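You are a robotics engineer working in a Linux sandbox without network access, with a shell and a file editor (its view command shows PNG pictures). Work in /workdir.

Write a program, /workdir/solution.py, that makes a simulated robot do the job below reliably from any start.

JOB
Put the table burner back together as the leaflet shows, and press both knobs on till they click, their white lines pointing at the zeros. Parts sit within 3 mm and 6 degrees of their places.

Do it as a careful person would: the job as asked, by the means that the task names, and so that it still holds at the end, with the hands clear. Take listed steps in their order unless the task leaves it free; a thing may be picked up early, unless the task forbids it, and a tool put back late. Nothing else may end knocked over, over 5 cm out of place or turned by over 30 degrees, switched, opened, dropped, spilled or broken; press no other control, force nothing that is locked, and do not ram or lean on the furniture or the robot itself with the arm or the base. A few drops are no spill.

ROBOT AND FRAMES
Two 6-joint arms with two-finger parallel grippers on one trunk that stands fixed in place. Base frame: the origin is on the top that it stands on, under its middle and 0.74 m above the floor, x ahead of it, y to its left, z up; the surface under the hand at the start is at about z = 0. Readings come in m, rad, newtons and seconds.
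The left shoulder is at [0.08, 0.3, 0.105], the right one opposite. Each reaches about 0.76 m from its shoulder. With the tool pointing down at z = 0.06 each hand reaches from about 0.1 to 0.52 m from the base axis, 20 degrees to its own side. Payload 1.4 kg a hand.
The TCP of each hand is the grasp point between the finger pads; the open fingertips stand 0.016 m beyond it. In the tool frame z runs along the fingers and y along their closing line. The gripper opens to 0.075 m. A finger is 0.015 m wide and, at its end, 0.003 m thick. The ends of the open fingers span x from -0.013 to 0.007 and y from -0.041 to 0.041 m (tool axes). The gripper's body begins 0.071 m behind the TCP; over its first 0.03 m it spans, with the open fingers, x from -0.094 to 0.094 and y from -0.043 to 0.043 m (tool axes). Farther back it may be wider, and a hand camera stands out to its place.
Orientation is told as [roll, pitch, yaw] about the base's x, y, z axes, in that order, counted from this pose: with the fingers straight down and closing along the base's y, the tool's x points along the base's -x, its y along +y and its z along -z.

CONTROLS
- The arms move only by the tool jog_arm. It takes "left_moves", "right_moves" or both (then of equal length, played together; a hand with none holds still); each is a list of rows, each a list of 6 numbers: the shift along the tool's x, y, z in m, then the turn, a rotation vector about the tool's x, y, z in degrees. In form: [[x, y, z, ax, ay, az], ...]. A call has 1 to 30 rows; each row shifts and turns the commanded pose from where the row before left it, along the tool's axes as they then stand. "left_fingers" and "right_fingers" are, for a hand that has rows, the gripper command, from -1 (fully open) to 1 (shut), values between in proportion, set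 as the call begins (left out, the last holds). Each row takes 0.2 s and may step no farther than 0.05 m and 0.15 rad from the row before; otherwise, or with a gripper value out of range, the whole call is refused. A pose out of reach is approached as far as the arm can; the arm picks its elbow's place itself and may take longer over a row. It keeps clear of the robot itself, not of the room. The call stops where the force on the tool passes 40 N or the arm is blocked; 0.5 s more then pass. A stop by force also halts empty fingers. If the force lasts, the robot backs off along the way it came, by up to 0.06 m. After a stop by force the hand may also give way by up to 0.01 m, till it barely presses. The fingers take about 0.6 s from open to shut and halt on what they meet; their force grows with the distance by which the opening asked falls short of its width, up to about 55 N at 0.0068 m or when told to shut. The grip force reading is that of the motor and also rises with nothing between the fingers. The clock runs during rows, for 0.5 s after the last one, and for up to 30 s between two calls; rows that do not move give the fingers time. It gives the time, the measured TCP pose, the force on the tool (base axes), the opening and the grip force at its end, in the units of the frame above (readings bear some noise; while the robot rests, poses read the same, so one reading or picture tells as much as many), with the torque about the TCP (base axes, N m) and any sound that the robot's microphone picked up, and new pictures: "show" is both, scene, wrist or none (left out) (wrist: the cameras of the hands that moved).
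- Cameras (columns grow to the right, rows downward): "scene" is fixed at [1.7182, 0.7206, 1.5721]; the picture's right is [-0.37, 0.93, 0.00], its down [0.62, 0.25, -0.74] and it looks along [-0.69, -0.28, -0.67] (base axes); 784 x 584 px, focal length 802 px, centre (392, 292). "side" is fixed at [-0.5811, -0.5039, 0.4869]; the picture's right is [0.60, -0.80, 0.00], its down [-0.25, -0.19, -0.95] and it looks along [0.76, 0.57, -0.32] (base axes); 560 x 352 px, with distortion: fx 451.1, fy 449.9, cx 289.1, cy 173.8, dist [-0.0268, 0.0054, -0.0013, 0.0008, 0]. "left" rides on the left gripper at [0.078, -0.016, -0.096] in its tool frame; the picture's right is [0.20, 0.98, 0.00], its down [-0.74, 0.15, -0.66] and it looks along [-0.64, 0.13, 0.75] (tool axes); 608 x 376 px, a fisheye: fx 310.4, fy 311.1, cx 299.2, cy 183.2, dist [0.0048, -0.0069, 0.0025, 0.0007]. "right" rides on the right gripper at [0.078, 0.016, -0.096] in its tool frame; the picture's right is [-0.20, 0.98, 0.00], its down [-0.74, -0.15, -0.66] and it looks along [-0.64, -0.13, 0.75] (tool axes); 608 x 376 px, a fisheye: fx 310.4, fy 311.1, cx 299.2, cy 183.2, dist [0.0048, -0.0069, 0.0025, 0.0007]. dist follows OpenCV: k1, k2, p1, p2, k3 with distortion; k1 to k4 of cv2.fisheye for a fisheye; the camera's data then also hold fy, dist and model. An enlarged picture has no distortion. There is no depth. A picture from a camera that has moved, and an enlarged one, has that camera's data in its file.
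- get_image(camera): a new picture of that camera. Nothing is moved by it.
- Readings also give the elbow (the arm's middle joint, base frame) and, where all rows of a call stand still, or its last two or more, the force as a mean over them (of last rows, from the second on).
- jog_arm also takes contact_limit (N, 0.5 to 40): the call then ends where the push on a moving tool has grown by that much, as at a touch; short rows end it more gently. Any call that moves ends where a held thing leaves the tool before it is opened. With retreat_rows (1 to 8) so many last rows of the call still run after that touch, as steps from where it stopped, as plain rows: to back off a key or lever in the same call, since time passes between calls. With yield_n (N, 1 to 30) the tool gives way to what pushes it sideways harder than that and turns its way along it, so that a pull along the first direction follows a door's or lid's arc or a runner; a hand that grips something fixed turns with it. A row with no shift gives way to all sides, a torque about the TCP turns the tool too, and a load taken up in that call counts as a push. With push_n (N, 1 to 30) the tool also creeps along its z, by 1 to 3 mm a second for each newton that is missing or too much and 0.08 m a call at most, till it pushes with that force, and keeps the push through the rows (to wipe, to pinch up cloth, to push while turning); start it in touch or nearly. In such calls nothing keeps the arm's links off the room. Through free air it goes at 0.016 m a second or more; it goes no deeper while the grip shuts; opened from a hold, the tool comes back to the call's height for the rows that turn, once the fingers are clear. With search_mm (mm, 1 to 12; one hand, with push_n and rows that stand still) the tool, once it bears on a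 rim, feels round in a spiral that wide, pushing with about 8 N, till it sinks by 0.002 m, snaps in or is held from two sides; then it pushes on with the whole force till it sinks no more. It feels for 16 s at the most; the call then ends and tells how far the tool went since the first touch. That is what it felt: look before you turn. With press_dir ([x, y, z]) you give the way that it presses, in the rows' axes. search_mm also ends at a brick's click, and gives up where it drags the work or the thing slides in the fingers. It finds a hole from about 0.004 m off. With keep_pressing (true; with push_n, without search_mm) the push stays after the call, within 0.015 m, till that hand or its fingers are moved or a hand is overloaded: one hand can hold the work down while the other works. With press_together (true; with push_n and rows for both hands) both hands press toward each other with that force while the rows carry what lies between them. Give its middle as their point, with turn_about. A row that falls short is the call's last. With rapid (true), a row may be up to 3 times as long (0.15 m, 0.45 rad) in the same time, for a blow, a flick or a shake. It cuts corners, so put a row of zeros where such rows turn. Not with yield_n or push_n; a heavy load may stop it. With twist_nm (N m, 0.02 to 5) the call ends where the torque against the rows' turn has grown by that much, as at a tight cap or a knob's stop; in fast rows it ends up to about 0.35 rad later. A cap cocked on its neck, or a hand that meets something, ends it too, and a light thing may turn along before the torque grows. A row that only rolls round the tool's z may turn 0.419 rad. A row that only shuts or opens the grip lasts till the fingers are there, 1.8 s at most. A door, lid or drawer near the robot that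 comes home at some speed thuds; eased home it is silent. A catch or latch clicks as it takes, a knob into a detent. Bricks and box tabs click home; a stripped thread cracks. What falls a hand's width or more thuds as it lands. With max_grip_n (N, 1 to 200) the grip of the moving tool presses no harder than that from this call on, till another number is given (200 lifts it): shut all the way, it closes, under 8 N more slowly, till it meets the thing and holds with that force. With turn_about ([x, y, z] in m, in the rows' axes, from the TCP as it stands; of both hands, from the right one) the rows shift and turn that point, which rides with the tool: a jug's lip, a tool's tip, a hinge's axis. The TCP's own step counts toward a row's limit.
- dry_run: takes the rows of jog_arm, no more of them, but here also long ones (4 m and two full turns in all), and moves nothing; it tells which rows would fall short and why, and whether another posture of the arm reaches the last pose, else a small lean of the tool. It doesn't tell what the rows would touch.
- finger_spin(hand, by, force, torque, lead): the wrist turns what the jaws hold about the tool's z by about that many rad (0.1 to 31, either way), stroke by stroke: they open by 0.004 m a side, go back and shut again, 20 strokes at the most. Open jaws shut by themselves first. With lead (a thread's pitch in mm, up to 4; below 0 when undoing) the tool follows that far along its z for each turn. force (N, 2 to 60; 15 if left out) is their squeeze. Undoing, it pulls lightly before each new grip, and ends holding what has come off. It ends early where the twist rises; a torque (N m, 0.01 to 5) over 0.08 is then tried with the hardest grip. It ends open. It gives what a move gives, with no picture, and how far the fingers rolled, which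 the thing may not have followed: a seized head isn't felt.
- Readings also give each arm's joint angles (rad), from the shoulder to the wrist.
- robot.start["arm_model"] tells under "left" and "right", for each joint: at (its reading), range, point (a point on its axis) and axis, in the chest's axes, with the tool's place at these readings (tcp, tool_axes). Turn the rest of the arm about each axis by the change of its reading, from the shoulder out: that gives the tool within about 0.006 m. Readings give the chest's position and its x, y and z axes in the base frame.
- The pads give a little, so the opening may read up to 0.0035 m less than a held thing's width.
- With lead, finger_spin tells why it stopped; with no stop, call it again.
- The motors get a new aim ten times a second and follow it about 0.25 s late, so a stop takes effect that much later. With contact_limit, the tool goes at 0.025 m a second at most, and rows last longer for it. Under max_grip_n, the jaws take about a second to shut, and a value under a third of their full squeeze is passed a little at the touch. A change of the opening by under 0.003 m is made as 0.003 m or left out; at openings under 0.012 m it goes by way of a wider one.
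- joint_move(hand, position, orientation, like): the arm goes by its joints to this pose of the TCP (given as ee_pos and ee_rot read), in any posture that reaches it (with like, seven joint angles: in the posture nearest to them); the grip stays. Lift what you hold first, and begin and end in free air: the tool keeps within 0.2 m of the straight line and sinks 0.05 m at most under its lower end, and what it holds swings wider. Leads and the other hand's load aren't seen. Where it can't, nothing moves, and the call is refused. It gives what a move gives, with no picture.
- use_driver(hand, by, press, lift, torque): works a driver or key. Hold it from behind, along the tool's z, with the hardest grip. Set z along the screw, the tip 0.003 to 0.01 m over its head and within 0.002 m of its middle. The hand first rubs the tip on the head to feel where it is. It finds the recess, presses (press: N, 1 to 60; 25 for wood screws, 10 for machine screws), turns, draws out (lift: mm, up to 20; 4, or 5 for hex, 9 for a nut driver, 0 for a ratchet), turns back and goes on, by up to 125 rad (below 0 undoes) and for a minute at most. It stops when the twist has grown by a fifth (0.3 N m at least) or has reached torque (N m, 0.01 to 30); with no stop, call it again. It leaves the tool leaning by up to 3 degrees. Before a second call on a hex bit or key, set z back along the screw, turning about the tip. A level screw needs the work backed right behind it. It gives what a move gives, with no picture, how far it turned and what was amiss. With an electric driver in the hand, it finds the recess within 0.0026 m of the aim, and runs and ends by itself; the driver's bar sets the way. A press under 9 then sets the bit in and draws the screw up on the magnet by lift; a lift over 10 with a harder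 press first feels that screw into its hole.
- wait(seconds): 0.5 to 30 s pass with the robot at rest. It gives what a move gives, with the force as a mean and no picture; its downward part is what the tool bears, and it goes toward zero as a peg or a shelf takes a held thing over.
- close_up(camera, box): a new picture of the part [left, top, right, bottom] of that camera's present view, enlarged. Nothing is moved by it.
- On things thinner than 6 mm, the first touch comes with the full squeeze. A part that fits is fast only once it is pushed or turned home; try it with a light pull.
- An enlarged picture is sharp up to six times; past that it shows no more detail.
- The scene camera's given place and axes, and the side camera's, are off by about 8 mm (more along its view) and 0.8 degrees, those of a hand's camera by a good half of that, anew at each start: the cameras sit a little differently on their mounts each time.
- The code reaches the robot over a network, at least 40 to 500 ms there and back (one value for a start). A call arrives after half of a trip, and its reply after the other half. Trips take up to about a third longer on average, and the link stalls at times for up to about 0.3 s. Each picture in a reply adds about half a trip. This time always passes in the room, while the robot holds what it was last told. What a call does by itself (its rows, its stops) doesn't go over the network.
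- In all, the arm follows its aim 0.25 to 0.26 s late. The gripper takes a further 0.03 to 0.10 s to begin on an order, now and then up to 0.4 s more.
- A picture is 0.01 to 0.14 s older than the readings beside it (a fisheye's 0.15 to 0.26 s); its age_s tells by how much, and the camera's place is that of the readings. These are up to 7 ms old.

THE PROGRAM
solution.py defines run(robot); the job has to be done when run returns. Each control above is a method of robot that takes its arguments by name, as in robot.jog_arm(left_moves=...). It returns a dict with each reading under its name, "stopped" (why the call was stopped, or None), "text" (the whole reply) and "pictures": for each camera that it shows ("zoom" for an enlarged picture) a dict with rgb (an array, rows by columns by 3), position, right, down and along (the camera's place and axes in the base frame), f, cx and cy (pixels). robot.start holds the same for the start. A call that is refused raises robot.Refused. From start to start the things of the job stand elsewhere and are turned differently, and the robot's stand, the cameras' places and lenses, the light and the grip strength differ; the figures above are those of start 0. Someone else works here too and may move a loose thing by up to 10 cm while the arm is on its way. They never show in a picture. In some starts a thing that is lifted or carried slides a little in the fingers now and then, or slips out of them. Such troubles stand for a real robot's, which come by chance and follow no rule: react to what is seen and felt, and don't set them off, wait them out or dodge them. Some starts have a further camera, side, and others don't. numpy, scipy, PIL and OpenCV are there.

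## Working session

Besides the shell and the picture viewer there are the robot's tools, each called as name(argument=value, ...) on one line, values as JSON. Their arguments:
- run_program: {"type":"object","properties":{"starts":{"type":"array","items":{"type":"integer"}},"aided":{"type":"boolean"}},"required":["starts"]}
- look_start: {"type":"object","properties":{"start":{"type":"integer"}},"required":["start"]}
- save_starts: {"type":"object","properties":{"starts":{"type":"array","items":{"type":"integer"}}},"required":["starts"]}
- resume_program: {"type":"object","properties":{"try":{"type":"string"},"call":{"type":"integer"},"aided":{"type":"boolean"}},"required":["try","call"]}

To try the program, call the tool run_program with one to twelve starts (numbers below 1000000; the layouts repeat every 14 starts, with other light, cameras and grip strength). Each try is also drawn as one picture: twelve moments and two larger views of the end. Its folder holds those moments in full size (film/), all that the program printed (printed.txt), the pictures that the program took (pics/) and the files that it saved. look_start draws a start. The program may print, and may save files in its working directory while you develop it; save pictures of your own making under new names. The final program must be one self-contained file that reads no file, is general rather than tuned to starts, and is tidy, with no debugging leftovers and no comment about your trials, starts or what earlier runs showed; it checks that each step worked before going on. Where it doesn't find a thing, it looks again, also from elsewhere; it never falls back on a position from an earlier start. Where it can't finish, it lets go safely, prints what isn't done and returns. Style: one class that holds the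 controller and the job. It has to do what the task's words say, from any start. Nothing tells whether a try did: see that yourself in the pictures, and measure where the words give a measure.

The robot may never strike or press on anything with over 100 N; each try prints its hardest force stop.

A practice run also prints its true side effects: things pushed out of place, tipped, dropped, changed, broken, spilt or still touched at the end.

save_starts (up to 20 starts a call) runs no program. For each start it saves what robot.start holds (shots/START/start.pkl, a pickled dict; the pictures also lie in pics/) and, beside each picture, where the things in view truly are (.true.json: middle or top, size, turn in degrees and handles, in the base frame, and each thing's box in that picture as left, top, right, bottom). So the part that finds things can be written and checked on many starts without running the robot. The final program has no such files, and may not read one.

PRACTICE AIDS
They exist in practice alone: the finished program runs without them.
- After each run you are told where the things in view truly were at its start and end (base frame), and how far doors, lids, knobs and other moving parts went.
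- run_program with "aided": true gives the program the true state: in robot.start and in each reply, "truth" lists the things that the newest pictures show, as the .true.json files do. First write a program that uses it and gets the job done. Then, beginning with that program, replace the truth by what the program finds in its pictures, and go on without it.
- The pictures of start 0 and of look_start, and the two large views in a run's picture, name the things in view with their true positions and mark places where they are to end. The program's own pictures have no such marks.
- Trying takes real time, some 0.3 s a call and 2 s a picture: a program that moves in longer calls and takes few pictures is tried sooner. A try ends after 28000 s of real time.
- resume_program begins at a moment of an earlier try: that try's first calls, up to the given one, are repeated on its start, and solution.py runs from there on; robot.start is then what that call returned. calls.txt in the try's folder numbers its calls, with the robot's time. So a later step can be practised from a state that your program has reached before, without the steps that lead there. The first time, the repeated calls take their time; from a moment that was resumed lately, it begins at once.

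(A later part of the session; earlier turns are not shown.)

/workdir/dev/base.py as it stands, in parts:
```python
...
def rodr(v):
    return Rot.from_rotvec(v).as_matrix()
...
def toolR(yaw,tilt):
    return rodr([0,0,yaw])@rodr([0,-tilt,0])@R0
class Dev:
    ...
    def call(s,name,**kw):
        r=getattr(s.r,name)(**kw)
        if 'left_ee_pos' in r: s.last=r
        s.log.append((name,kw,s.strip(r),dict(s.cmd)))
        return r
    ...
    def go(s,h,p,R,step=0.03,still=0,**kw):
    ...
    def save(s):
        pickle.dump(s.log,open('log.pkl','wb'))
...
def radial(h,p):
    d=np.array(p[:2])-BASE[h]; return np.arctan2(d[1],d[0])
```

```bash
cd /workdir; cat runs/003*/printed.txt | cut -c1-330; ls runs/003*/ runs/003*/pics
```

```text
1 left t 1.9 cmd [0.3  0.3  0.15] err [-2.4  0.9 -0.6] [-0.1  0.4 -0.2] F [1.4, 0.0, 1.4] op 0.0749 0.1 
2 left t 4.5 cmd [0.25 0.12 0.16] err [ 0.8 -0.5  1.2] [-0.2 -0.1 -0.3] F [-1.6, 2.8, -1.4] op 0.0749 0.1 
3 left t 6.6 cmd [0.33 0.08 0.15] err [ 0.2 -0.7 -0.4] [ 0.1  0.1 -0.3] F [-1.1, 0.7, -0.9] op 0.0749 0.1 
4 left t 8.5 cmd [0.38 0.02 0.13] err [-1.2  0.2  0.3] [ 0.   0.  -0.1] F [-1.3, 1.4, -1.2] op 0.0749 0.1 
5 left t 10.4 cmd [0.3  0.05 0.11] err [-0.3  1.5  0.2] [-0.   0.3 -0. ] F [1.0, -1.3, 0.3] op 0.0749 0.1 
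6 left t 12.2 cmd [0.22 0.04 0.1 ] err [-0.6 -0.2  0. ] [ 0.2  0.2 -0.1] F [1.6, -1.6, -0.6] op 0.0749 0.0 
7 left t 14.1 cmd [0.22 0.04 0.1 ] err [-0.5 -0.4  0.1] [-0.3 -0.  -0.1] F [-0.6, 1.3, -0.1] op 0.0749 0.2 
time: 14.1
left_ee_pos: [0.2195, 0.0396, 0.1001]
left_ee_rot: [-0.003, -0.005, -1.021]
left_contact_force: [-0.6, 1.3, -0.1]
left_mean force: [-0.96, 2.02, -0.53]
left_moment: [-0.05, -0.03, -0.02]
left_opening: 0.0749
left_finger_force: 0.2
left_joint angles: [1.019, 0.293, 0.0, 1.585, 1.258, 1.567, -0.002]
left_elbow: [0.1111, 0.2181, 0.358]
right_ee_pos: [0.3981, -0.2981, 0.1307]
right_ee_rot: [0.003, 0.0, -0.003]
right_contact_force: [-0.1, -0.2, -0.3]
right_mean force: [0.22, -0.19, -0.19]
right_moment: [-0.02, -0.03, 0.01]
right_opening: 0.0749
right_finger_force: 0.0
right_joint angles: [0.003, 0.435, 0.0, 1.271, 1.436, 1.567, 0.007]
right_elbow: [0.191, -0.3002, 0.3449]
left joints allow a turn about the tool's z of: [2.094, -2.094]
chest position: [0.0001, 0.0, 0.105]
chest axes: [[1.0, 0.0, 0.0], [0.0, 1.0, 0.0], [0.0, 0.0, 1.0]]
head pan, tilt: [0.183, 1.018]
2.77 times; it has an f, cx and cy of its own {'position': array([0.1622, 0.1007, 0.1943]), 'right': array([ 0.73  ,  0.6834, -0.0042]), 'down': array([ 0.5155, -0.5465,  0.66  ]), 'along': array([ 0.4488, -0.4839, -0.7513]), 'f': 861.3, 'cx': 288.0, 'cy': 490.3, 'age_s': 0.208, 'rgb': (608, 608, 3)}
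{'position': array([0.1622, 0.1007, 0.1943]), 'right': array([ 0.73  ,  0.6834, -0.0042]), 'down': array([ 0.5155, -0.5465,  0.66  ]), 'along': array([ 0.4488, -0.4839, -0.7512]), 'f': 503.1, 'cx': 292.0, 'cy': 381.5, 'age_s': 0.193, 'rgb': (608, 608, 3)}
{'position': array([0.1622, 0.1007, 0.1943]), 'right': array([ 0.7299,  0.6834, -0.0042]), 'down': array([ 0.5155, -0.5465,  0.66  ]), 'along': array([ 0.4488, -0.4839, -0.7512]), 'f': 141.7, 'cx': 303.8, 'cy': 303.8, 'age_s': 0.211, 'rgb': (608, 608, 3)}
11 left t 16.8 cmd [0.3  0.05 0.11] err [ 0.5 -0.1  0.5] [ 0.2 -0.2 -0.4] F [1.6, -1.4, 0.4] op 0.0749 0.0 
12 left t 17.7 cmd [0.3  0.05 0.11] err [0.4 0.  0.5] [ 0.3 -0.1 -0.3] F [1.3, -1.5, 1.0] op 0.0749 0.1 
13 left t 18.7 cmd [0.3  0.05 0.11] err [0.4 0.  0.4] [ 0.3 -0.1 -0.3] F [1.6, -0.9, -0.1] op 0.0749 0.0 
14 left t 19.6 cmd [0.3014 0.0486 0.11  ] err [ 0.2 -0.1  0.7] [ 0.2 -0.2 -0.3] F [-1.9, 2.5, -0.8] op 0.0749 0.0 
15 left t 20.6 cmd [0.3028 0.0471 0.11  ] err [-0.6  0.2  0.6] [ 0.1 -0.3 -0.2] F [-1.6, 1.0, -1.1] op 0.0749 0.0 
16 left t 21.5 cmd [0.3042 0.0457 0.11  ] err [-0.3  0.4  0.6] [ 0.1 -0.3 -0.2] F [-0.5, 2.4, -1.0] op 0.0749 0.1 
17 left t 22.5 cmd [0.3055 0.0442 0.11  ] err [-0.3  0.5  0. ] [ 0.1 -0.3 -0.2] F [-1.1, 2.1, -0.4] op 0.0749 0.1 
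18 left t 23.5 cmd [0.3062 0.0435 0.11  ] err [-0.2  0.4  0. ] [ 0.  -0.4 -0.2] F [0.1, 1.0, -0.6] op 0.0749 0.0 
19 left t 24.4 cmd [0.3069 0.0428 0.11  ] err [0.3 0.4 0.6] [-0.1 -0.4 -0.1] F [-2.3, 1.5, -0.4] op 0.0749 0.0 
20 left t 25.3 cmd [0.3076 0.0421 0.11  ] err [0.1 0.4 0.3] [ 0.  -0.4 -0.1] F [-1.3, 1.6, 0.5] op 0.0749 0.0 
21 left t 26.3 cmd [0.3083 0.0413 0.11  ] err [-0.1  0.4  0.1] [ 0.  -0.4 -0.1] F [-1.0, 0.7, -0.7] op 0.0749 0.2 
22 left t 27.2 cmd [0.3069 0.0428 0.11  ] err [0.9 0.  0.3] [ 0.  -0.4 -0.1] F [1.8, -2.6, 1.1] op 0.0749 0.0 
23 left t 28.2 cmd [0.3055 0.0442 0.11  ] err [ 0.6 -0.7  0. ] [ 0.1 -0.3 -0.2] F [1.0, -1.0, -0.3] op 0.0749 0.0 
24 left t 29.1 cmd [0.3042 0.0457 0.11  ] err [-0.7  0.6 -0.7] [ 0.3 -0.1 -0.3] F [1.7, -1.7, 0.5] op 0.0749 0.0 
25 left t 30.1 cmd [0.3028 0.0471 0.11  ] err [-0.3  0.8 -0.3] [ 0.3 -0.1 -0.1] F [0.6, -1.4, 0.8] op 0.0749 0.1 
26 left t 31.0 cmd [0.3014 0.0486 0.11  ] err [-0.6  0.5 -0.5] [ 0.3 -0.1 -0.3] F [1.3, -1.2, 0.1] op 0.0749 0.0 
27 left t 32.0 cmd [0.3  0.05 0.11] err [-1.2  0.9 -0.7] [ 0.3 -0.1 -0.3] F [1.0, -1.3, 0.1] op 0.0749 0.0 
28 left t 32.9 cmd [0.2986 0.0514 0.11  ] err [-0.9  1.  -0.4] [ 0.3 -0.1 -0.3] F [0.8, -0.9, 0.5] op 0.0749 0.1 
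29 left t 33.9 cmd [0.2972 0.0529 0.11  ] err [-0.5  1.2 -0.4] [ 0.2 -0.2 -0.1] F [1.0, -1.0, 0.0] op 0.0749 0.0 
30 left t 34.8 cmd [0.3  0.05 0.11] err [-0.6  0.8  0.5] [ 0.1 -0.3 -0.1] F [-1.0, 2.5, -1.7] op 0.0749 0.1 
31 left t 35.8 cmd [0.3014 0.0514 0.11  ] err [-0.8  0.4  0.4] [ 0.1 -0.3 -0.1] F [-0.6, 0.5, 0.3] op 0.0749 0.0 
32 left t 36.8 cmd [0.3029 0.0528 0.11  ] err [-0.8  0.6  0.4] [ 0.1 -0.3 -0.1] F [-0.2, 0.4, -0.3] op 0.0749 0.1 
33 left t 37.7 cmd [0.3043 0.0542 0.11  ] err [-0.3  0.7  0.6] [ 0.1 -0.3 -0.1] F [-1.1, 0.8, -0.7] op 0.0749 0.0 
34 left t 38.7 cmd [0.3058 0.0555 0.11  ] err [-0.5  0.9  0.4] [ 0.1 -0.3 -0. ] F [-0.6, 0.2, -0.2] op 0.0749 0.0 
35 left t 39.6 cmd [0.3065 0.0562 0.11  ] err [-0.8  0.4  0.3] [ 0.1 -0.3 -0. ] F [-1.8, 0.5, -0.6] op 0.0749 0.2 
36 left t 40.6 cmd [0.3072 0.0569 0.11  ] err [-0.3 -0.2  0.4] [ 0.  -0.4 -0. ] F [-1.1, 1.5, 0.0] op 0.0749 0.1 
37 left t 41.5 cmd [0.3079 0.0576 0.11  ] err [-0.8  0.8 -0.3] [ 0.2 -0.2 -0. ] F [-0.6, -0.6, -1.1] op 0.0749 0.1 
38 left t 42.5 cmd [0.3087 0.0583 0.11  ] err [-1.3  0.5 -0.5] [ 0.3 -0.3  0. ] F [0.2, -1.4, 0.5] op 0.0749 0.1 
39 left t 43.4 cmd [0.3072 0.0569 0.11  ] err [-0.3  1.3 -0.2] [ 0.3 -0.3 -0.1] F [-1.7, 0.2, -0.2] op 0.0749 0.0 
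40 left t 44.4 cmd [0.3058 0.0555 0.11  ] err [-0.8  0.7 -0.2] [ 0.2 -0.2 -0.3] F [0.2, 0.2, 0.9] op 0.0749 0.2 
41 left t 45.3 cmd [0.3043 0.0542 0.11  ] err [-0.4  1.  -0.1] [ 0.1 -0.1 -0.3] F [0.6, 0.3, 0.3] op 0.0749 0.1 
42 left t 46.3 cmd [0.3029 0.0528 0.11  ] err [-0.3  1.  -0.1] [ 0.1 -0.1 -0.3] F [0.8, -0.2, 0.9] op 0.0749 0.1 
43 left t 47.2 cmd [0.3014 0.0514 0.11  ] err [-1.   1.1 -0.4] [ 0.2  0.  -0.4] F [0.7, -1.3, 0.9] op 0.0749 0.1 
44 left t 48.2 cmd [0.3  0.05 0.11] err [-0.9  0.9 -0.5] [ 0.1  0.1 -0.4] F [0.6, 0.8, 0.0] op 0.0749 0.0 
45 left t 49.2 cmd [0.2986 0.0486 0.11  ] err [-0.4 -0.   0.5] [-0.1 -0.1 -0.4] F [-0.4, 1.1, -0.9] op 0.0749 0.1 
46 left t 50.1 cmd [0.2971 0.0472 0.11  ] err [-0.1  0.1  0.7] [-0.1 -0.1 -0.4] F [-0.7, 1.5, 0.1] op 0.0749 0.0 
47 left t 51.1 cmd [0.3  0.05 0.11] err [-0.6 -0.5  0.2] [-0.  -0.1 -0.2] F [0.2, 0.4, 1.2] op 0.0749 0.0 
48 left t 52.0 cmd [0.3   0.05  0.112] err [ 0.2 -0.4  0. ] [-0.1 -0.2 -0.1] F [2.4, -2.6, 1.0] op 0.0749 0.0 
49 left t 53.0 cmd [0.3   0.05  0.114] err [ 0.4 -0.6 -0.4] [-0.1 -0.2 -0.1] F [-0.2, 0.6, -0.4] op 0.0749 0.1 
50 left t 53.9 cmd [0.3   0.05  0.116] err [-0.1 -0.5 -0.8] [-0.  -0.2 -0.2] F [0.2, 1.0, -0.2] op 0.0749 0.1 
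51 left t 54.9 cmd [0.3   0.05  0.118] err [-0.3  0.  -0.5] [-0.  -0.2 -0.2] F [-1.6, 1.2, -1.3] op 0.0749 0.0 
52 left t 55.8 cmd [0.3   0.05  0.119] err [-0.3  0.2 -0.4] [-0.  -0.2 -0.2] F [-0.6, 0.9, -1.6] op 0.0749 0.1 
53 left t 56.8 cmd [0.3  0.05 0.12] err [-0.2 -0.4  0.1] [-0.  -0.2 -0.2] F [-0.3, 0.9, 0.4] op 0.0749 0.1 
54 left t 57.7 cmd [0.3   0.05  0.121] err [ 0.  -0.4  0.1] [-0.  -0.2 -0.2] F [-0.3, 1.0, -0.9] op 0.0749 0.1 
55 left t 58.6 cmd [0.3   0.05  0.122] err [-0.8  0.  -0.5] [-0.  -0.2 -0.3] F [0.1, -0.3, 0.2] op 0.0749 0.1 
56 left t 59.6 cmd [0.3  0.05 0.12] err [-0.9 -0.3  0.7] [-0.  -0.2 -0.3] F [0.1, -0.4, 1.1] op 0.0749 0.1 
57 left t 60.5 cmd [0.3   0.05  0.118] err [-1.8  0.5 -0.3] [ 0.2 -0.1 -0.3] F [-0.4, -0.6, 0.7] op 0.0749 0.0 
58 left t 61.4 cmd [0.3   0.05  0.116] err [-1.6  0.9  0.4] [ 0.1  0.  -0.2] F [1.0, -0.5, 0.8] op 0.0749 0.0 
59 left t 62.4 cmd [0.3   0.05  0.114] err [-1.1  0.6  0.1] [ 0.1 -0.1 -0.2] F [1.3, -2.0, 0.7] op 0.0749 0.1 
60 left t 63.4 cmd [0.3   0.05  0.112] err [-1.6  0.9 -0.2] [ 0.2  0.  -0.2] F [0.9, -0.4, 0.2] op 0.0749 0.0 
61 left t 64.4 cmd [0.3  0.05 0.11] err [-1.7  1.2 -0.5] [ 0.2  0.  -0.2] F [1.0, -0.6, -0.1] op 0.0749 0.0 
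62 left t 65.3 cmd [0.3   0.05  0.108] err [-2.   0.5  0.4] [ 0.2  0.  -0.3] F [1.4, -0.6, 0.0] op 0.0749 0.0 
63 left t 66.3 cmd [0.3   0.05  0.106] err [-1.1  0.1  0.9] [ 0.1 -0.1 -0.3] F [-0.4, -0.2, 0.9] op 0.0749 0.0 
64 left t 67.2 cmd [0.3  0.05 0.11] err [-1.5  0.1 -0.4] [ 0.1 -0.1 -0.3] F [-0.4, 0.2, -1.8] op 0.0749 0.1 
65 left t 69.0 cmd [0.3  0.05 0.11] err [-1.3  0.   0.1] [-0.  -0.1 -0.3] F [-0.8, 0.2, -0.5] op 0.0559 0.1 
66 left t 70.8 cmd [0.3  0.05 0.11] err [-1.2  0.1  0.1] [-0.  -0.1 -0.3] F [-0.3, 0.2, 0.0] op 0.038 0.1 
67 left t 72.7 cmd [0.3  0.05 0.11] err [-1.2  0.1  0. ] [-0.  -0.1 -0.3] F [0.5, -0.1, 0.4] op 0.019 0.1 
68 left t 74.6 cmd [0.3  0.05 0.11] err [-0.9  0.   0.3] [ 0.1 -0.1 -0.2] F [0.5, 0.3, 0.9] op 0.0 46.1 
runs/003_start13/:
calls.txt
film
film.png
log.pkl
pics
printed.txt
solution.py

runs/003_start13/pics:
000_left.json
000_left.png
000_right.json
000_right.png
000_scene.json
000_scene.png
000_side.json
000_side.png
001_left.json
001_left.png
002_left.json
002_left.png
003_left.json
003_left.png
005_left.json
005_left.png
006_left.json
006_left.png
007_left.json
007_left.png
009_left.json
009_left.png
010_zoom.json
010_zoom.png
011_zoom.json
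011_zoom.png
012_zoom.json
012_zoom.png
076_left.json
076_left.png
078_left.json
078_left.png
079_left.json
079_left.png
080_left.json
080_left.png
```

```bash
cd /workdir/dev && cat > mont.py <<'EOF'
import sys,glob
from PIL import Image,ImageDraw
import numpy as np
def mont(ims,out,cols=3,scale=1.0,labels=None):
    ims=[Image.open(i) if isinstance(i,str) else Image.fromarray(i) if isinstance(i,np.ndarray) else i for i in ims]
    ims=[i.convert('RGB').resize((int(i.width*scale),int(i.height*scale)),Image.LANCZOS) for i in ims]
    w=max(i.width for i in ims);h=max(i.height for i in ims)
    cols=min(cols,len(ims))
    W=Image.new('RGB',(w*cols,h*((len(ims)+cols-1)//cols)))
    for k,im in enumerate(ims):
        if labels: ImageDraw.Draw(im).text((3,3),str(labels[k]),fill=(255,255,0))
        W.paste(im,((k%cols)*w,(k//cols)*h))
    W.save(out)
if __name__=='__main__':
    out,cols,scale=sys.argv[1],int(sys.argv[2]),float(sys.argv[3])
    fs=sys.argv[4:]
    mont(fs,out,cols,scale,[f.split('/')[-1] for f in fs])
EOF
python3 mont.py ../pics/m2.png 3 1 ../runs/003*/pics/00[1-9]_left.png ../runs/003*/pics/078_left.png ../runs/003*/pics/080_left.png; python3 mont.py ../pics/m3.png 2 1 ../runs/003*/pics/01[01]_zoom.png
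```

```text
(no output)
```

View /workdir/pics/m2.png

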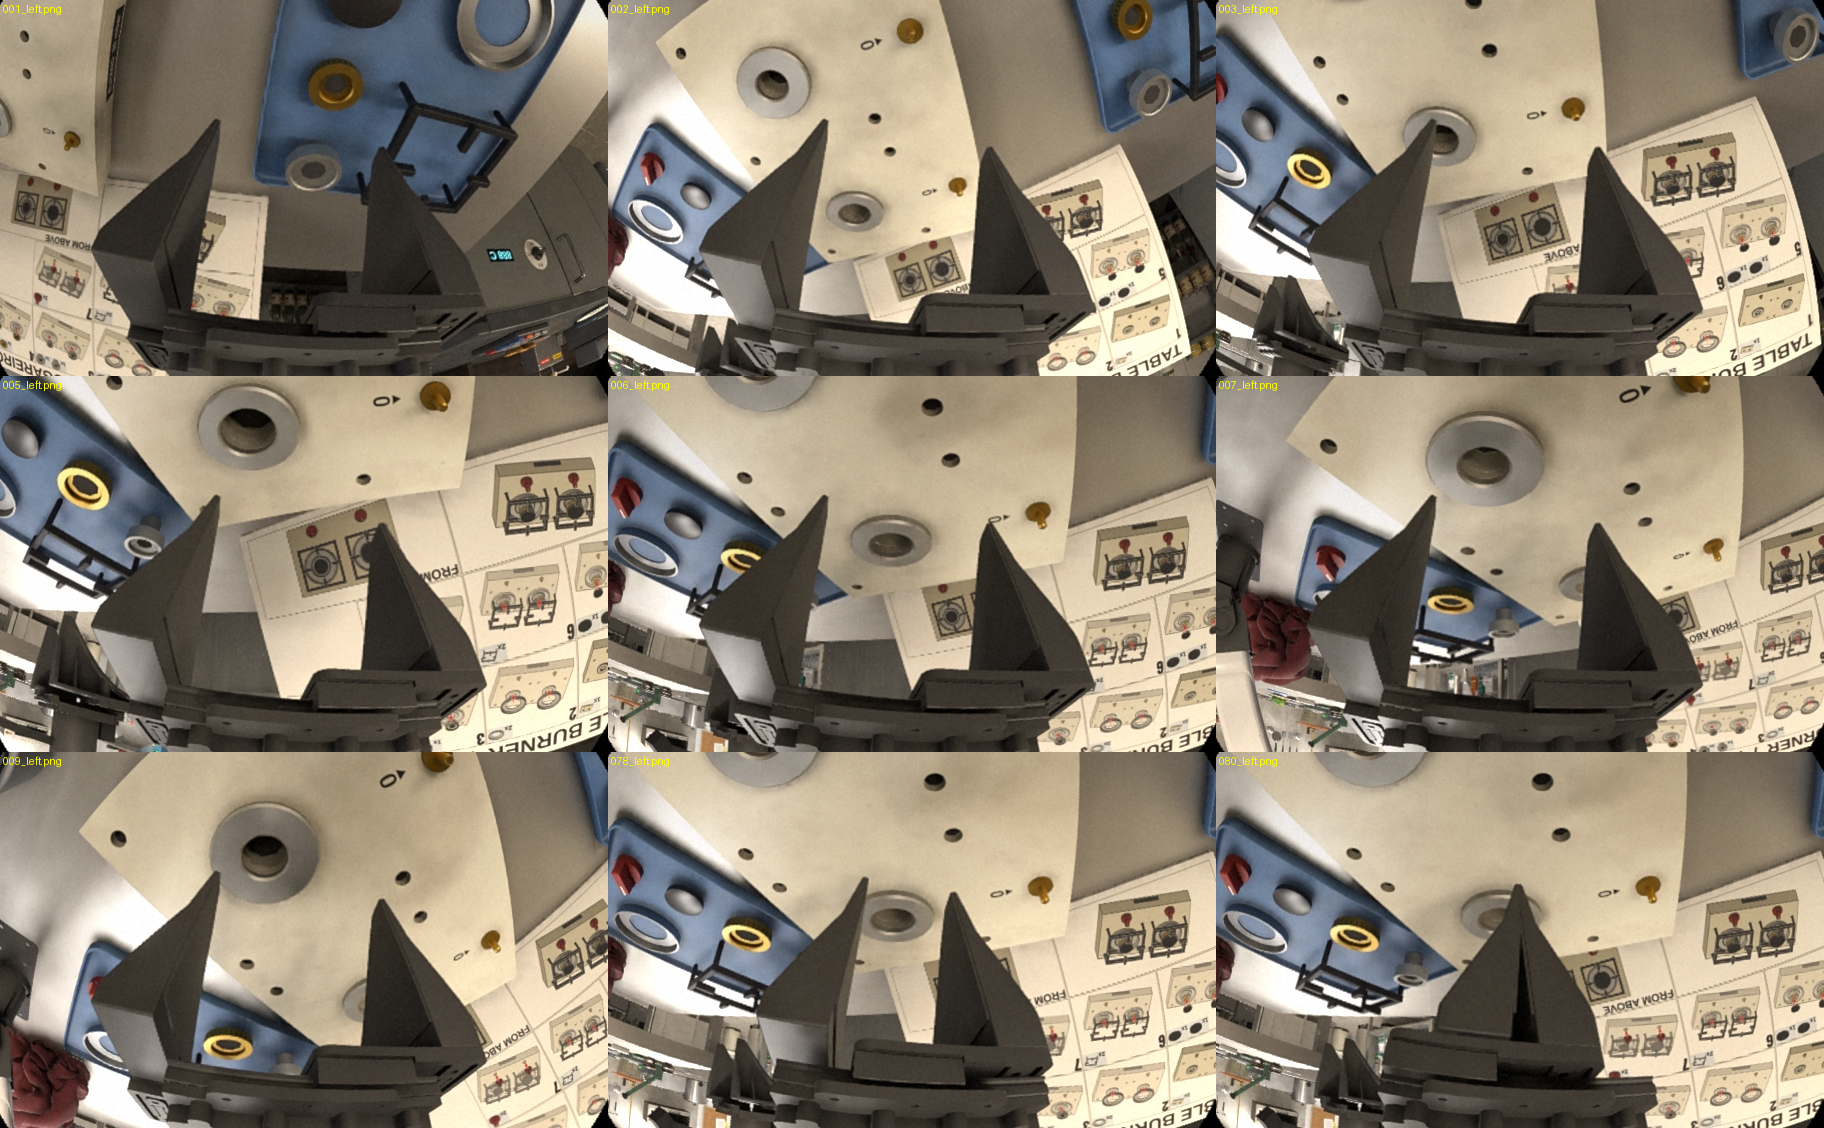

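View /workdir/pics/m3.png

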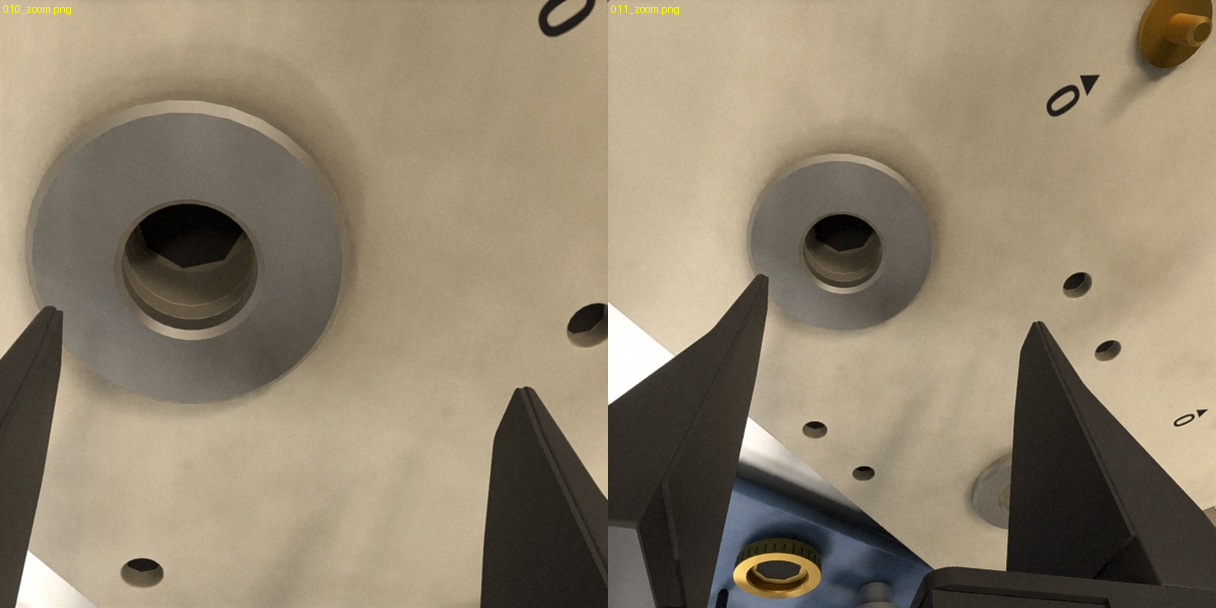

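```bash
cd /workdir/dev && cat >> base.py <<'EOF'
def proj(cam,P):
    d=np.atleast_2d(P)-cam['position']
    x,y,z=d@cam['right'],d@cam['down'],d@cam['along']
    if cam.get('model')=='fisheye':
        r=np.hypot(x,y)+1e-12;th=np.arctan2(r,z);k=cam['dist']
        s=th*(1+k[0]*th**2+k[1]*th**4+k[2]*th**6+k[3]*th**8)/r
    else: s=1/z
    return np.c_[cam['cx']+cam['f']*x*s,cam['cy']+cam.get('fy',cam['f'])*y*s]
def zoom_at(d,name,cam,p,w):
    u,v=proj(cam,p)[0];H,W=cam['rgb'].shape[:2]
    return d.call('close_up',camera=name,box=[int(max(0,u-w)),int(max(0,v-w)),int(min(W,u+w)),int(min(H,v+w))])
def things(robot,name,side=None):
    return [t for t in robot.start['truth']['things'] if name in t['name'] and (side is None or (t['centre'][1]>0)==(side=='left'))]
EOF
cat base.py > ../solution.py && cat >> ../solution.py <<'EOF'
def run(robot):
    d=Dev(robot)
    try:
        h='right'
        for name,w,z in (('body',65,.07),('crown',80,.05),('cap',70,.05),('knob',55,.055),('ring',130,.05),('support',150,.10)):
            t=things(robot,name,h)[0];c=np.array(t['centre']);a=radial(h,c)
            for tilt,back in ((0,.025),(20,.04)):
                if name=='knob' and tilt: back=.02
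                p=np.r_[c[:2]-back*np.array([np.cos(a),np.sin(a)]),z+(.02 if tilt else 0)]
                R=toolR(a,np.radians(tilt))
                if not tilt: d.go(h,np.r_[p[:2],.11],R)
                r=d.go(h,p,R,show='wrist')
                zoom_at(d,h,r['pictures'][h],c,w)
            d.go(h,np.r_[p[:2],.11],R)
        h='left'
        b=things(robot,'table burner')[0];Rb=rodr([0,0,np.radians(b['yaw'])]);cb=np.r_[b['centre'][:2],0]
        c=cb+Rb@[.075,-.075,.057];a=radial(h,c)
        for dy,tilt,back,z in ((0,0,-.05,.09),(0,0,.01,.09),(1.2,0,.01,.09),(-1.6,0,.01,.09),(0,25,.04,.09)):
            p=np.r_[c[:2]-back*np.array([np.cos(a+dy),np.sin(a+dy)]),z]
            r=d.go(h,p,toolR(a+dy,np.radians(tilt)),show='wrist')
            zoom_at(d,h,r['pictures'][h],c,48)
            d.call('close_up',camera=h,box=[120,0,480,260])
        d.go('left',[.33,.12,.15],toolR(-np.pi/2,np.radians(45)))
        for yaw,f in ((0,-1),(0,1),(np.pi/2,1),(np.pi/2,-1)):
            r=d.go('right',[.33,-.12,.12],toolR(yaw,0),fingers=f,still=3)
            d.call('close_up',camera='left',box=[200,60,400,260])
            d.call('close_up',camera='right',box=[150,0,450,300])
    finally:
        d.save()
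EOF
python3 - <<'EOF'
import json,numpy as np,cv2
from PIL import Image
im=np.array(Image.open('/workdir/runs/002_start13/pics/002_zoom.png').convert('RGB'))
c=np.float32([[352,32.5],[121.5,412.5],[470,561],[647.5,127]])
w=np.float32([[-160,-105],[160,-105],[160,105],[-160,105]])
H=cv2.getPerspectiveTransform(c,w)
p=np.float32([[439.5,86],[612.5,142],[367.5,219],[343.5,263.5],[552,285.5],[532,333],[255,427.5],[456.5,511],[336.5,126],[227,312.5]])
print(cv2.perspectiveTransform(p[None],H)[0].round(1))
EOF
```

```text
[[-138.7  -31.5]
 [-138.9   88.1]
 [ -19.2  -31.8]
 [  17.   -31.8]
 [ -19.2   88.4]
 [  16.7   88.5]
 [ 137.4  -31.9]
 [ 137.1   88.5]
 [ -79.5  -80.3]
 [  76.9  -80.6]]
```

run_program(starts=[13], aided=true)

```text
start 13: the program crashed; ended at 0 s after 0 calls; force stops 0; side effects: none; picture: runs/004_start13/film.png
truly, at the start (base frame, m): table burner middle [0.296, 0.051, 0.033], turned 166.0 degrees; drip ring middle [0.221, 0.47, 0.011], turned -90.0 degrees; large burner body middle [0.414, 0.344, 0.022], turned -90.0 degrees; large flame crown middle [0.339, -0.181, 0.012], turned -87.0 degrees; large burner cap middle [0.246, 0.343, 0.011], turned -90.0 degrees; pan support middle [0.378, 0.465, 0.031], turned -90.0 degrees; drip ring middle [0.238, -0.313, 0.011], turned -87.0 degrees; small burner body middle [0.424, -0.177, 0.022], turned -87.0 degrees; small flame crown middle [0.329, 0.343, 0.012], turned -90.0 degrees; small burner cap middle [0.256, -0.185, 0.011], turned -87.0 degrees; pan support middle [0.395, -0.3, 0.031], turned -87.0 degrees; gas knob middle [0.179, 0.366, 0.016], turned -55.0 degrees; gas knob middle [0.183, -0.199, 0.016], turned -144.0 degrees; right burner tray middle [0.318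, -0.257, 0.007], turned -87.0 degrees; left burner tray middle [0.304, 0.418, 0.007], turned -90.0 degrees; burner leaflet middle [0.595, 0.1, 0.133], turned -90.0 degrees
truly, at the end (base frame, m): table burner middle [0.296, 0.051, 0.033], turned 166.0 degrees; drip ring middle [0.221, 0.47, 0.011], turned -90.0 degrees; large burner body middle [0.414, 0.344, 0.022], turned -90.0 degrees; large flame crown middle [0.339, -0.181, 0.012], turned -87.0 degrees; large burner cap middle [0.246, 0.343, 0.011], turned -90.0 degrees; pan support middle [0.378, 0.465, 0.031], turned -90.0 degrees; drip ring middle [0.238, -0.313, 0.011], turned -87.0 degrees; small burner body middle [0.424, -0.177, 0.022], turned -87.0 degrees; small flame crown middle [0.329, 0.343, 0.012], turned -90.0 degrees; small burner cap middle [0.256, -0.185, 0.011], turned -87.0 degrees; pan support middle [0.395, -0.3, 0.031], turned -87.0 degrees; gas knob middle [0.179, 0.366, 0.016], turned -55.0 degrees; gas knob middle [0.183, -0.199, 0.016], turned -144.0 degrees; right burner tray middle [0.318, -0.257, 0.007], turned -87.0 degrees; left burner tray middle [0.304, 0.418, 0.007], turned -90.0 degrees; burner leaflet middle [0.595, 0.1, 0.133], turned -90.0 degrees
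Traceback (most recent call last):
  File "solution.py", line 89, in run
    t=things(robot,name,h)[0];c=np.array(t['centre']);a=radial(h,c)
      ~~~~~~^^^^^^^^^^^^^^
  File "solution.py", line 83, in things
    return [t for t in robot.start['truth']['things'] if name in t['name'] and (side is None or (t['centre'][1]>0)==(side=='left'))]
                       ~~~~~~~~~~~~~~~~~~~~^^^^^^^^^^
TypeError: list indices must be integers or slices, not str
```

```bash
cd /workdir && sed -i "s/robot.start\['truth'\]\['things'\]/robot.start['truth']/" solution.py dev/base.py
```

```text
(no output)
```

run_program(starts=[13], aided=true)

```text
start 13: the program ran to its end; ended at 69 s after 64 calls; force stops 0; side effects: burner grid small is still touched; picture: runs/005_start13/film.png
truly, at the start (base frame, m): table burner middle [0.296, 0.051, 0.033], turned 166.0 degrees; drip ring middle [0.221, 0.47, 0.011], turned -90.0 degrees; large burner body middle [0.414, 0.344, 0.022], turned -90.0 degrees; large flame crown middle [0.339, -0.181, 0.012], turned -87.0 degrees; large burner cap middle [0.246, 0.343, 0.011], turned -90.0 degrees; pan support middle [0.378, 0.465, 0.031], turned -90.0 degrees; drip ring middle [0.238, -0.313, 0.011], turned -87.0 degrees; small burner body middle [0.424, -0.177, 0.022], turned -87.0 degrees; small flame crown middle [0.329, 0.343, 0.012], turned -90.0 degrees; small burner cap middle [0.256, -0.185, 0.011], turned -87.0 degrees; pan support middle [0.395, -0.3, 0.031], turned -87.0 degrees; gas knob middle [0.179, 0.366, 0.016], turned -55.0 degrees; gas knob middle [0.183, -0.199, 0.016], turned -144.0 degrees; right burner tray middle [0.318, -0.257, 0.007], turned -87.0 degrees; left burner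 tray middle [0.304, 0.418, 0.007], turned -90.0 degrees; burner leaflet middle [0.595, 0.1, 0.133], turned -90.0 degrees
truly, at the end (base frame, m): table burner middle [0.296, 0.051, 0.033], turned 166.0 degrees; drip ring middle [0.221, 0.47, 0.011], turned -90.0 degrees; large burner body middle [0.414, 0.344, 0.022], turned -90.0 degrees; large flame crown middle [0.344, -0.166, 0.012], turned -98.0 degrees; large burner cap middle [0.246, 0.343, 0.011], turned -90.0 degrees; pan support middle [0.378, 0.465, 0.031], turned -90.0 degrees; drip ring middle [0.237, -0.295, 0.011], turned -60.0 degrees; small burner body middle [0.396, -0.105, 0.024], turned 149.0 degrees; small flame crown middle [0.329, 0.343, 0.012], turned -90.0 degrees; small burner cap middle [0.257, -0.181, 0.011], turned -87.0 degrees; pan support middle [0.349, -0.186, 0.031], turned -88.0 degrees; gas knob middle [0.179, 0.366, 0.016], turned -55.0 degrees; gas knob middle [0.184, -0.194, 0.016], turned -144.0 degrees; right burner tray middle [0.318, -0.253, 0.007], turned -87.0 degrees; burner leaflet middle [0.595, 0.1, 0.133], turned -90.0 degrees; left burner tray middle [0.304, 0.418, 0.007], turned -90.0 degrees
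 [1.0, 1.4, 0.4] op 0.0749 0.0 
22 right t 22.0 cmd [ 0.1675 -0.2117  0.075 ] err [-4.9 -3.7 -1.6] [-12.9  15.3  -0.1] F [0.6, 1.1, 0.9] op 0.0749 0.1 
24 right t 23.6 cmd [ 0.1675 -0.2117  0.11  ] err [ 6.4  5.4 -4.8] [-12.8  15.4  -0. ] F [-0.3, -0.6, -0.9] op 0.0749 0.0 
25 right t 25.8 cmd [ 0.2131 -0.3112  0.11  ] err [7.  6.6 4.1] [-12.6  15.4   0.3] F [-2.1, -0.8, 0.0] op 0.0749 0.0 
26 right t 27.0 cmd [ 0.2131 -0.3112  0.05  ] err [-9.4 -5.6  6.1] [-12.6  15.6   0.1] F [0.8, 0.3, 0.9] op 0.0749 0.0 
28 right t 28.8 cmd [ 0.1981 -0.3101  0.07  ] err [-2.2 -2.5  9.7] [-12.2  15.9   0.2] F [7.5, 2.4, 10.2] op 0.0749 0.0 
30 right t 30.4 cmd [ 0.1981 -0.3101  0.11  ] err [6.4 6.3 6.1] [-12.2  16.2   0.3] F [-1.7, -0.9, -1.5] op 0.0749 0.1 
31 right t 32.4 cmd [ 0.37 -0.3   0.11] err [ -2.5  -1.  -39.2] [-13.   16.6   0.1] F [-4.1, -1.1, -0.3] op 0.0749 0.1 
32 right t 33.3 cmd [ 0.37 -0.3   0.1 ] err [ -6.4  -0.9 -33.5] [-12.1  17.    0.1] F [0.7, 0.0, 10.6] op 0.0749 0.0 
34 right t 35.0 cmd [ 0.355 -0.3    0.12 ] err [  3.7   2.8 -40. ] [-12.5  16.3  -0.1] F [2.4, 0.4, 0.3] op 0.0749 0.1 
36 right t 36.5 cmd [ 0.355 -0.3    0.11 ] err [ -0.1   0.6 -39.1] [-12.5  16.3  -0. ] F [2.1, 0.3, 0.6] op 0.0749 0.2 
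37 left t 38.9 cmd [0.2791 0.1091 0.09  ] err [-1.5  0.   0.4] [-0.1  0.1  0.1] F [1.8, -2.4, 0.4] op 0.0749 0.2 
40 left t 40.9 cmd [0.2338 0.1485 0.09  ] err [-0.9  1.7 -0.9] [-0.   0.2  0.2] F [2.8, -2.6, 0.8] op 0.0749 0.0 
43 left t 44.5 cmd [0.2325 0.1373 0.09  ] err [ 0.3 -0.2 -0.3] [-0.1  0.1 -0.2] F [0.6, -0.6, 0.3] op 0.0749 0.1 
46 left t 50.5 cmd [0.2482 0.1493 0.09  ] err [-0.3 -0.2 -0.4] [0.2 0.2 0.2] F [0.3, -0.7, 0.9] op 0.0749 0.0 
49 left t 54.6 cmd [0.2112 0.1682 0.09  ] err [-0.4  0.1  0.4] [-0.1  0.2 -0.3] F [-1.3, -0.2, 1.0] op 0.0749 0.0 
52 left t 57.8 cmd [0.33 0.12 0.15] err [-0.1 -0.5  1.6] [-0.1 -0.1  0.3] F [1.8, 0.1, 1.6] op 0.0749 0.0 
53 right t 61.1 cmd [ 0.33 -0.12  0.12] err [-10.9 -41.2 -47.2] [-19.8  17.    8.7] F [2.0, -2.6, 8.6] op 0.0746 0.0 stopped in row 10 (right hand): the arm was blocked (hand on something outside); the commanded pose is now the measured one
56 right t 63.8 cmd [ 0.33 -0.12  0.12] err [ -7.6 -31.1 -53. ] [-17.5  15.8   6.6] F [0.5, -0.5, 1.4] op 0.0 42.9 
59 right t 65.3 cmd [ 0.33 -0.12  0.12] err [ -7.7 -31.  -53. ] [-25.7  -1.3 -82.1] F [-1.1, -1.1, 1.7] op 0.0 43.1 
62 right t 68.1 cmd [ 0.33 -0.12  0.12] err [ -8.5 -44.6 -46.2] [-28.5  -3.5 -79.8] F [0.8, -4.5, 9.3] op 0.0744 0.1
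```

```bash
cd /workdir/dev && python3 - <<'EOF'
import pickle,glob
from mont import mont
L=pickle.load(open(glob.glob('../runs/005*/log.pkl')[0],'rb'))
Z=[(i,e[2]['pictures']['zoom']['rgb']) for i,e in enumerate(L) if e[0]=='close_up']
print([i for i,_ in Z])
mont([z for _,z in Z[:6]],'../pics/m4.png',3,1,[i for i,_ in Z[:6]])
mont([z for _,z in Z[6:12]],'../pics/m5.png',3,1,[i for i,_ in Z[6:12]])
mont([z for _,z in Z[12:22:2]],'../pics/m6.png',3,.7,[i for i,_ in Z[12:22:2]])
mont([z for _,z in Z[22::2]],'../pics/m7.png',2,1,[i for i,_ in Z[22::2]])
EOF
```

```text
[3, 5, 9, 11, 15, 17, 21, 23, 27, 29, 33, 35, 38, 39, 41, 42, 44, 45, 47, 48, 50, 51, 54, 55, 57, 58, 60, 61, 63, 64]
```

```bash
cd /workdir && head -18 runs/005*/printed.txt | cut -c1-260
```

```text
1 right t 1.6 cmd [ 0.4003 -0.185   0.11  ] err [-1.8  2.3  0.3] [ 0.1  0.  -0. ] F [-3.9, -1.0, -2.0] op 0.0749 0.0 
2 right t 2.8 cmd [ 0.4003 -0.185   0.07  ] err [-0.2  1.2  0.2] [ 0.1 -0.1 -0.3] F [0.6, 0.9, 0.9] op 0.0749 0.2 
4 right t 4.6 cmd [ 0.3861 -0.1898  0.09  ] err [ 0.6  0.5 -1.1] [ 0.   0.3 -0.1] F [2.0, 0.6, 0.3] op 0.0749 0.1 
6 right t 6.1 cmd [ 0.3861 -0.1898  0.11  ] err [-0.5  0.1 -1.5] [ 0.1  0.1 -0. ] F [-0.7, -0.5, -1.4] op 0.0749 0.0 
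7 right t 7.4 cmd [ 0.316  -0.1908  0.11  ] err [0.5 0.8 1. ] [-0.2 -0.4 -0.1] F [-0.1, -0.6, -0.8] op 0.0749 0.0 
8 right t 8.6 cmd [ 0.316  -0.1908  0.05  ] err [0.6 1.  0.6] [-0.1 -0.4 -0.2] F [-1.7, -0.9, -0.2] op 0.0749 0.1 
10 right t 10.4 cmd [ 0.3022 -0.1967  0.07  ] err [ 0.5  0.8 -0.1] [-0.   0.1 -0.2] F [2.6, 0.2, -0.4] op 0.0749 0.0 
12 right t 12.0 cmd [ 0.3022 -0.1967  0.11  ] err [-0.9 -0.3 -1.6] [ 0.1  0.2 -0.1] F [-2.1, 0.0, -1.8] op 0.0749 0.1 
13 right t 13.3 cmd [ 0.2344 -0.1977  0.11  ] err [-0.5 -0.7 -0.2] [-0.1 -0.3 -0.1] F [-1.2, -1.3, -0.5] op 0.0749 0.0 
14 right t 14.5 cmd [ 0.2344 -0.1977  0.05  ] err [-1.1  0.9 -0.3] [-0.1 -0.3 -0.1] F [-0.3, -0.2, 0.6] op 0.0749 0.0 
16 right t 16.3 cmd [ 0.2215 -0.2052  0.07  ] err [-0.3  0.9 -0.9] [-0.2  0.   0. ] F [1.6, 0.5, 2.0] op 0.0749 0.0 
18 right t 17.9 cmd [ 0.2215 -0.2052  0.11  ] err [ 0.7  0.  -1.6] [-0.  -0.2 -0. ] F [-1.6, -0.3, -0.5] op 0.0749 0.0 
19 right t 19.5 cmd [ 0.1637 -0.2149  0.11  ] err [-0.4  0.4 -0.8] [-0.1 -0.1  0.1] F [-0.7, -1.1, -1.6] op 0.0749 0.1 
20 right t 20.6 cmd [ 0.1637 -0.2149  0.055 ] err [-1.1 -0.5 18.4] [-0.2 -0.1 -0.1] F [1.0, 1.4, 0.4] op 0.0749 0.0 
22 right t 22.0 cmd [ 0.1675 -0.2117  0.075 ] err [-4.9 -3.7 -1.6] [-12.9  15.3  -0.1] F [0.6, 1.1, 0.9] op 0.0749 0.1 
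24 right t 23.6 cmd [ 0.1675 -0.2117  0.11  ] err [ 6.4  5.4 -4.8] [-12.8  15.4  -0. ] F [-0.3, -0.6, -0.9] op 0.0749 0.0 
25 right t 25.8 cmd [ 0.2131 -0.3112  0.11  ] err [7.  6.6 4.1] [-12.6  15.4   0.3] F [-2.1, -0.8, 0.0] op 0.0749 0.0 
26 right t 27.0 cmd [ 0.2131 -0.3112  0.05  ] err [-9.4 -5.6  6.1] [-12.6  15.6   0.1] F [0.8, 0.3, 0.9] op 0.0749 0.0 
```

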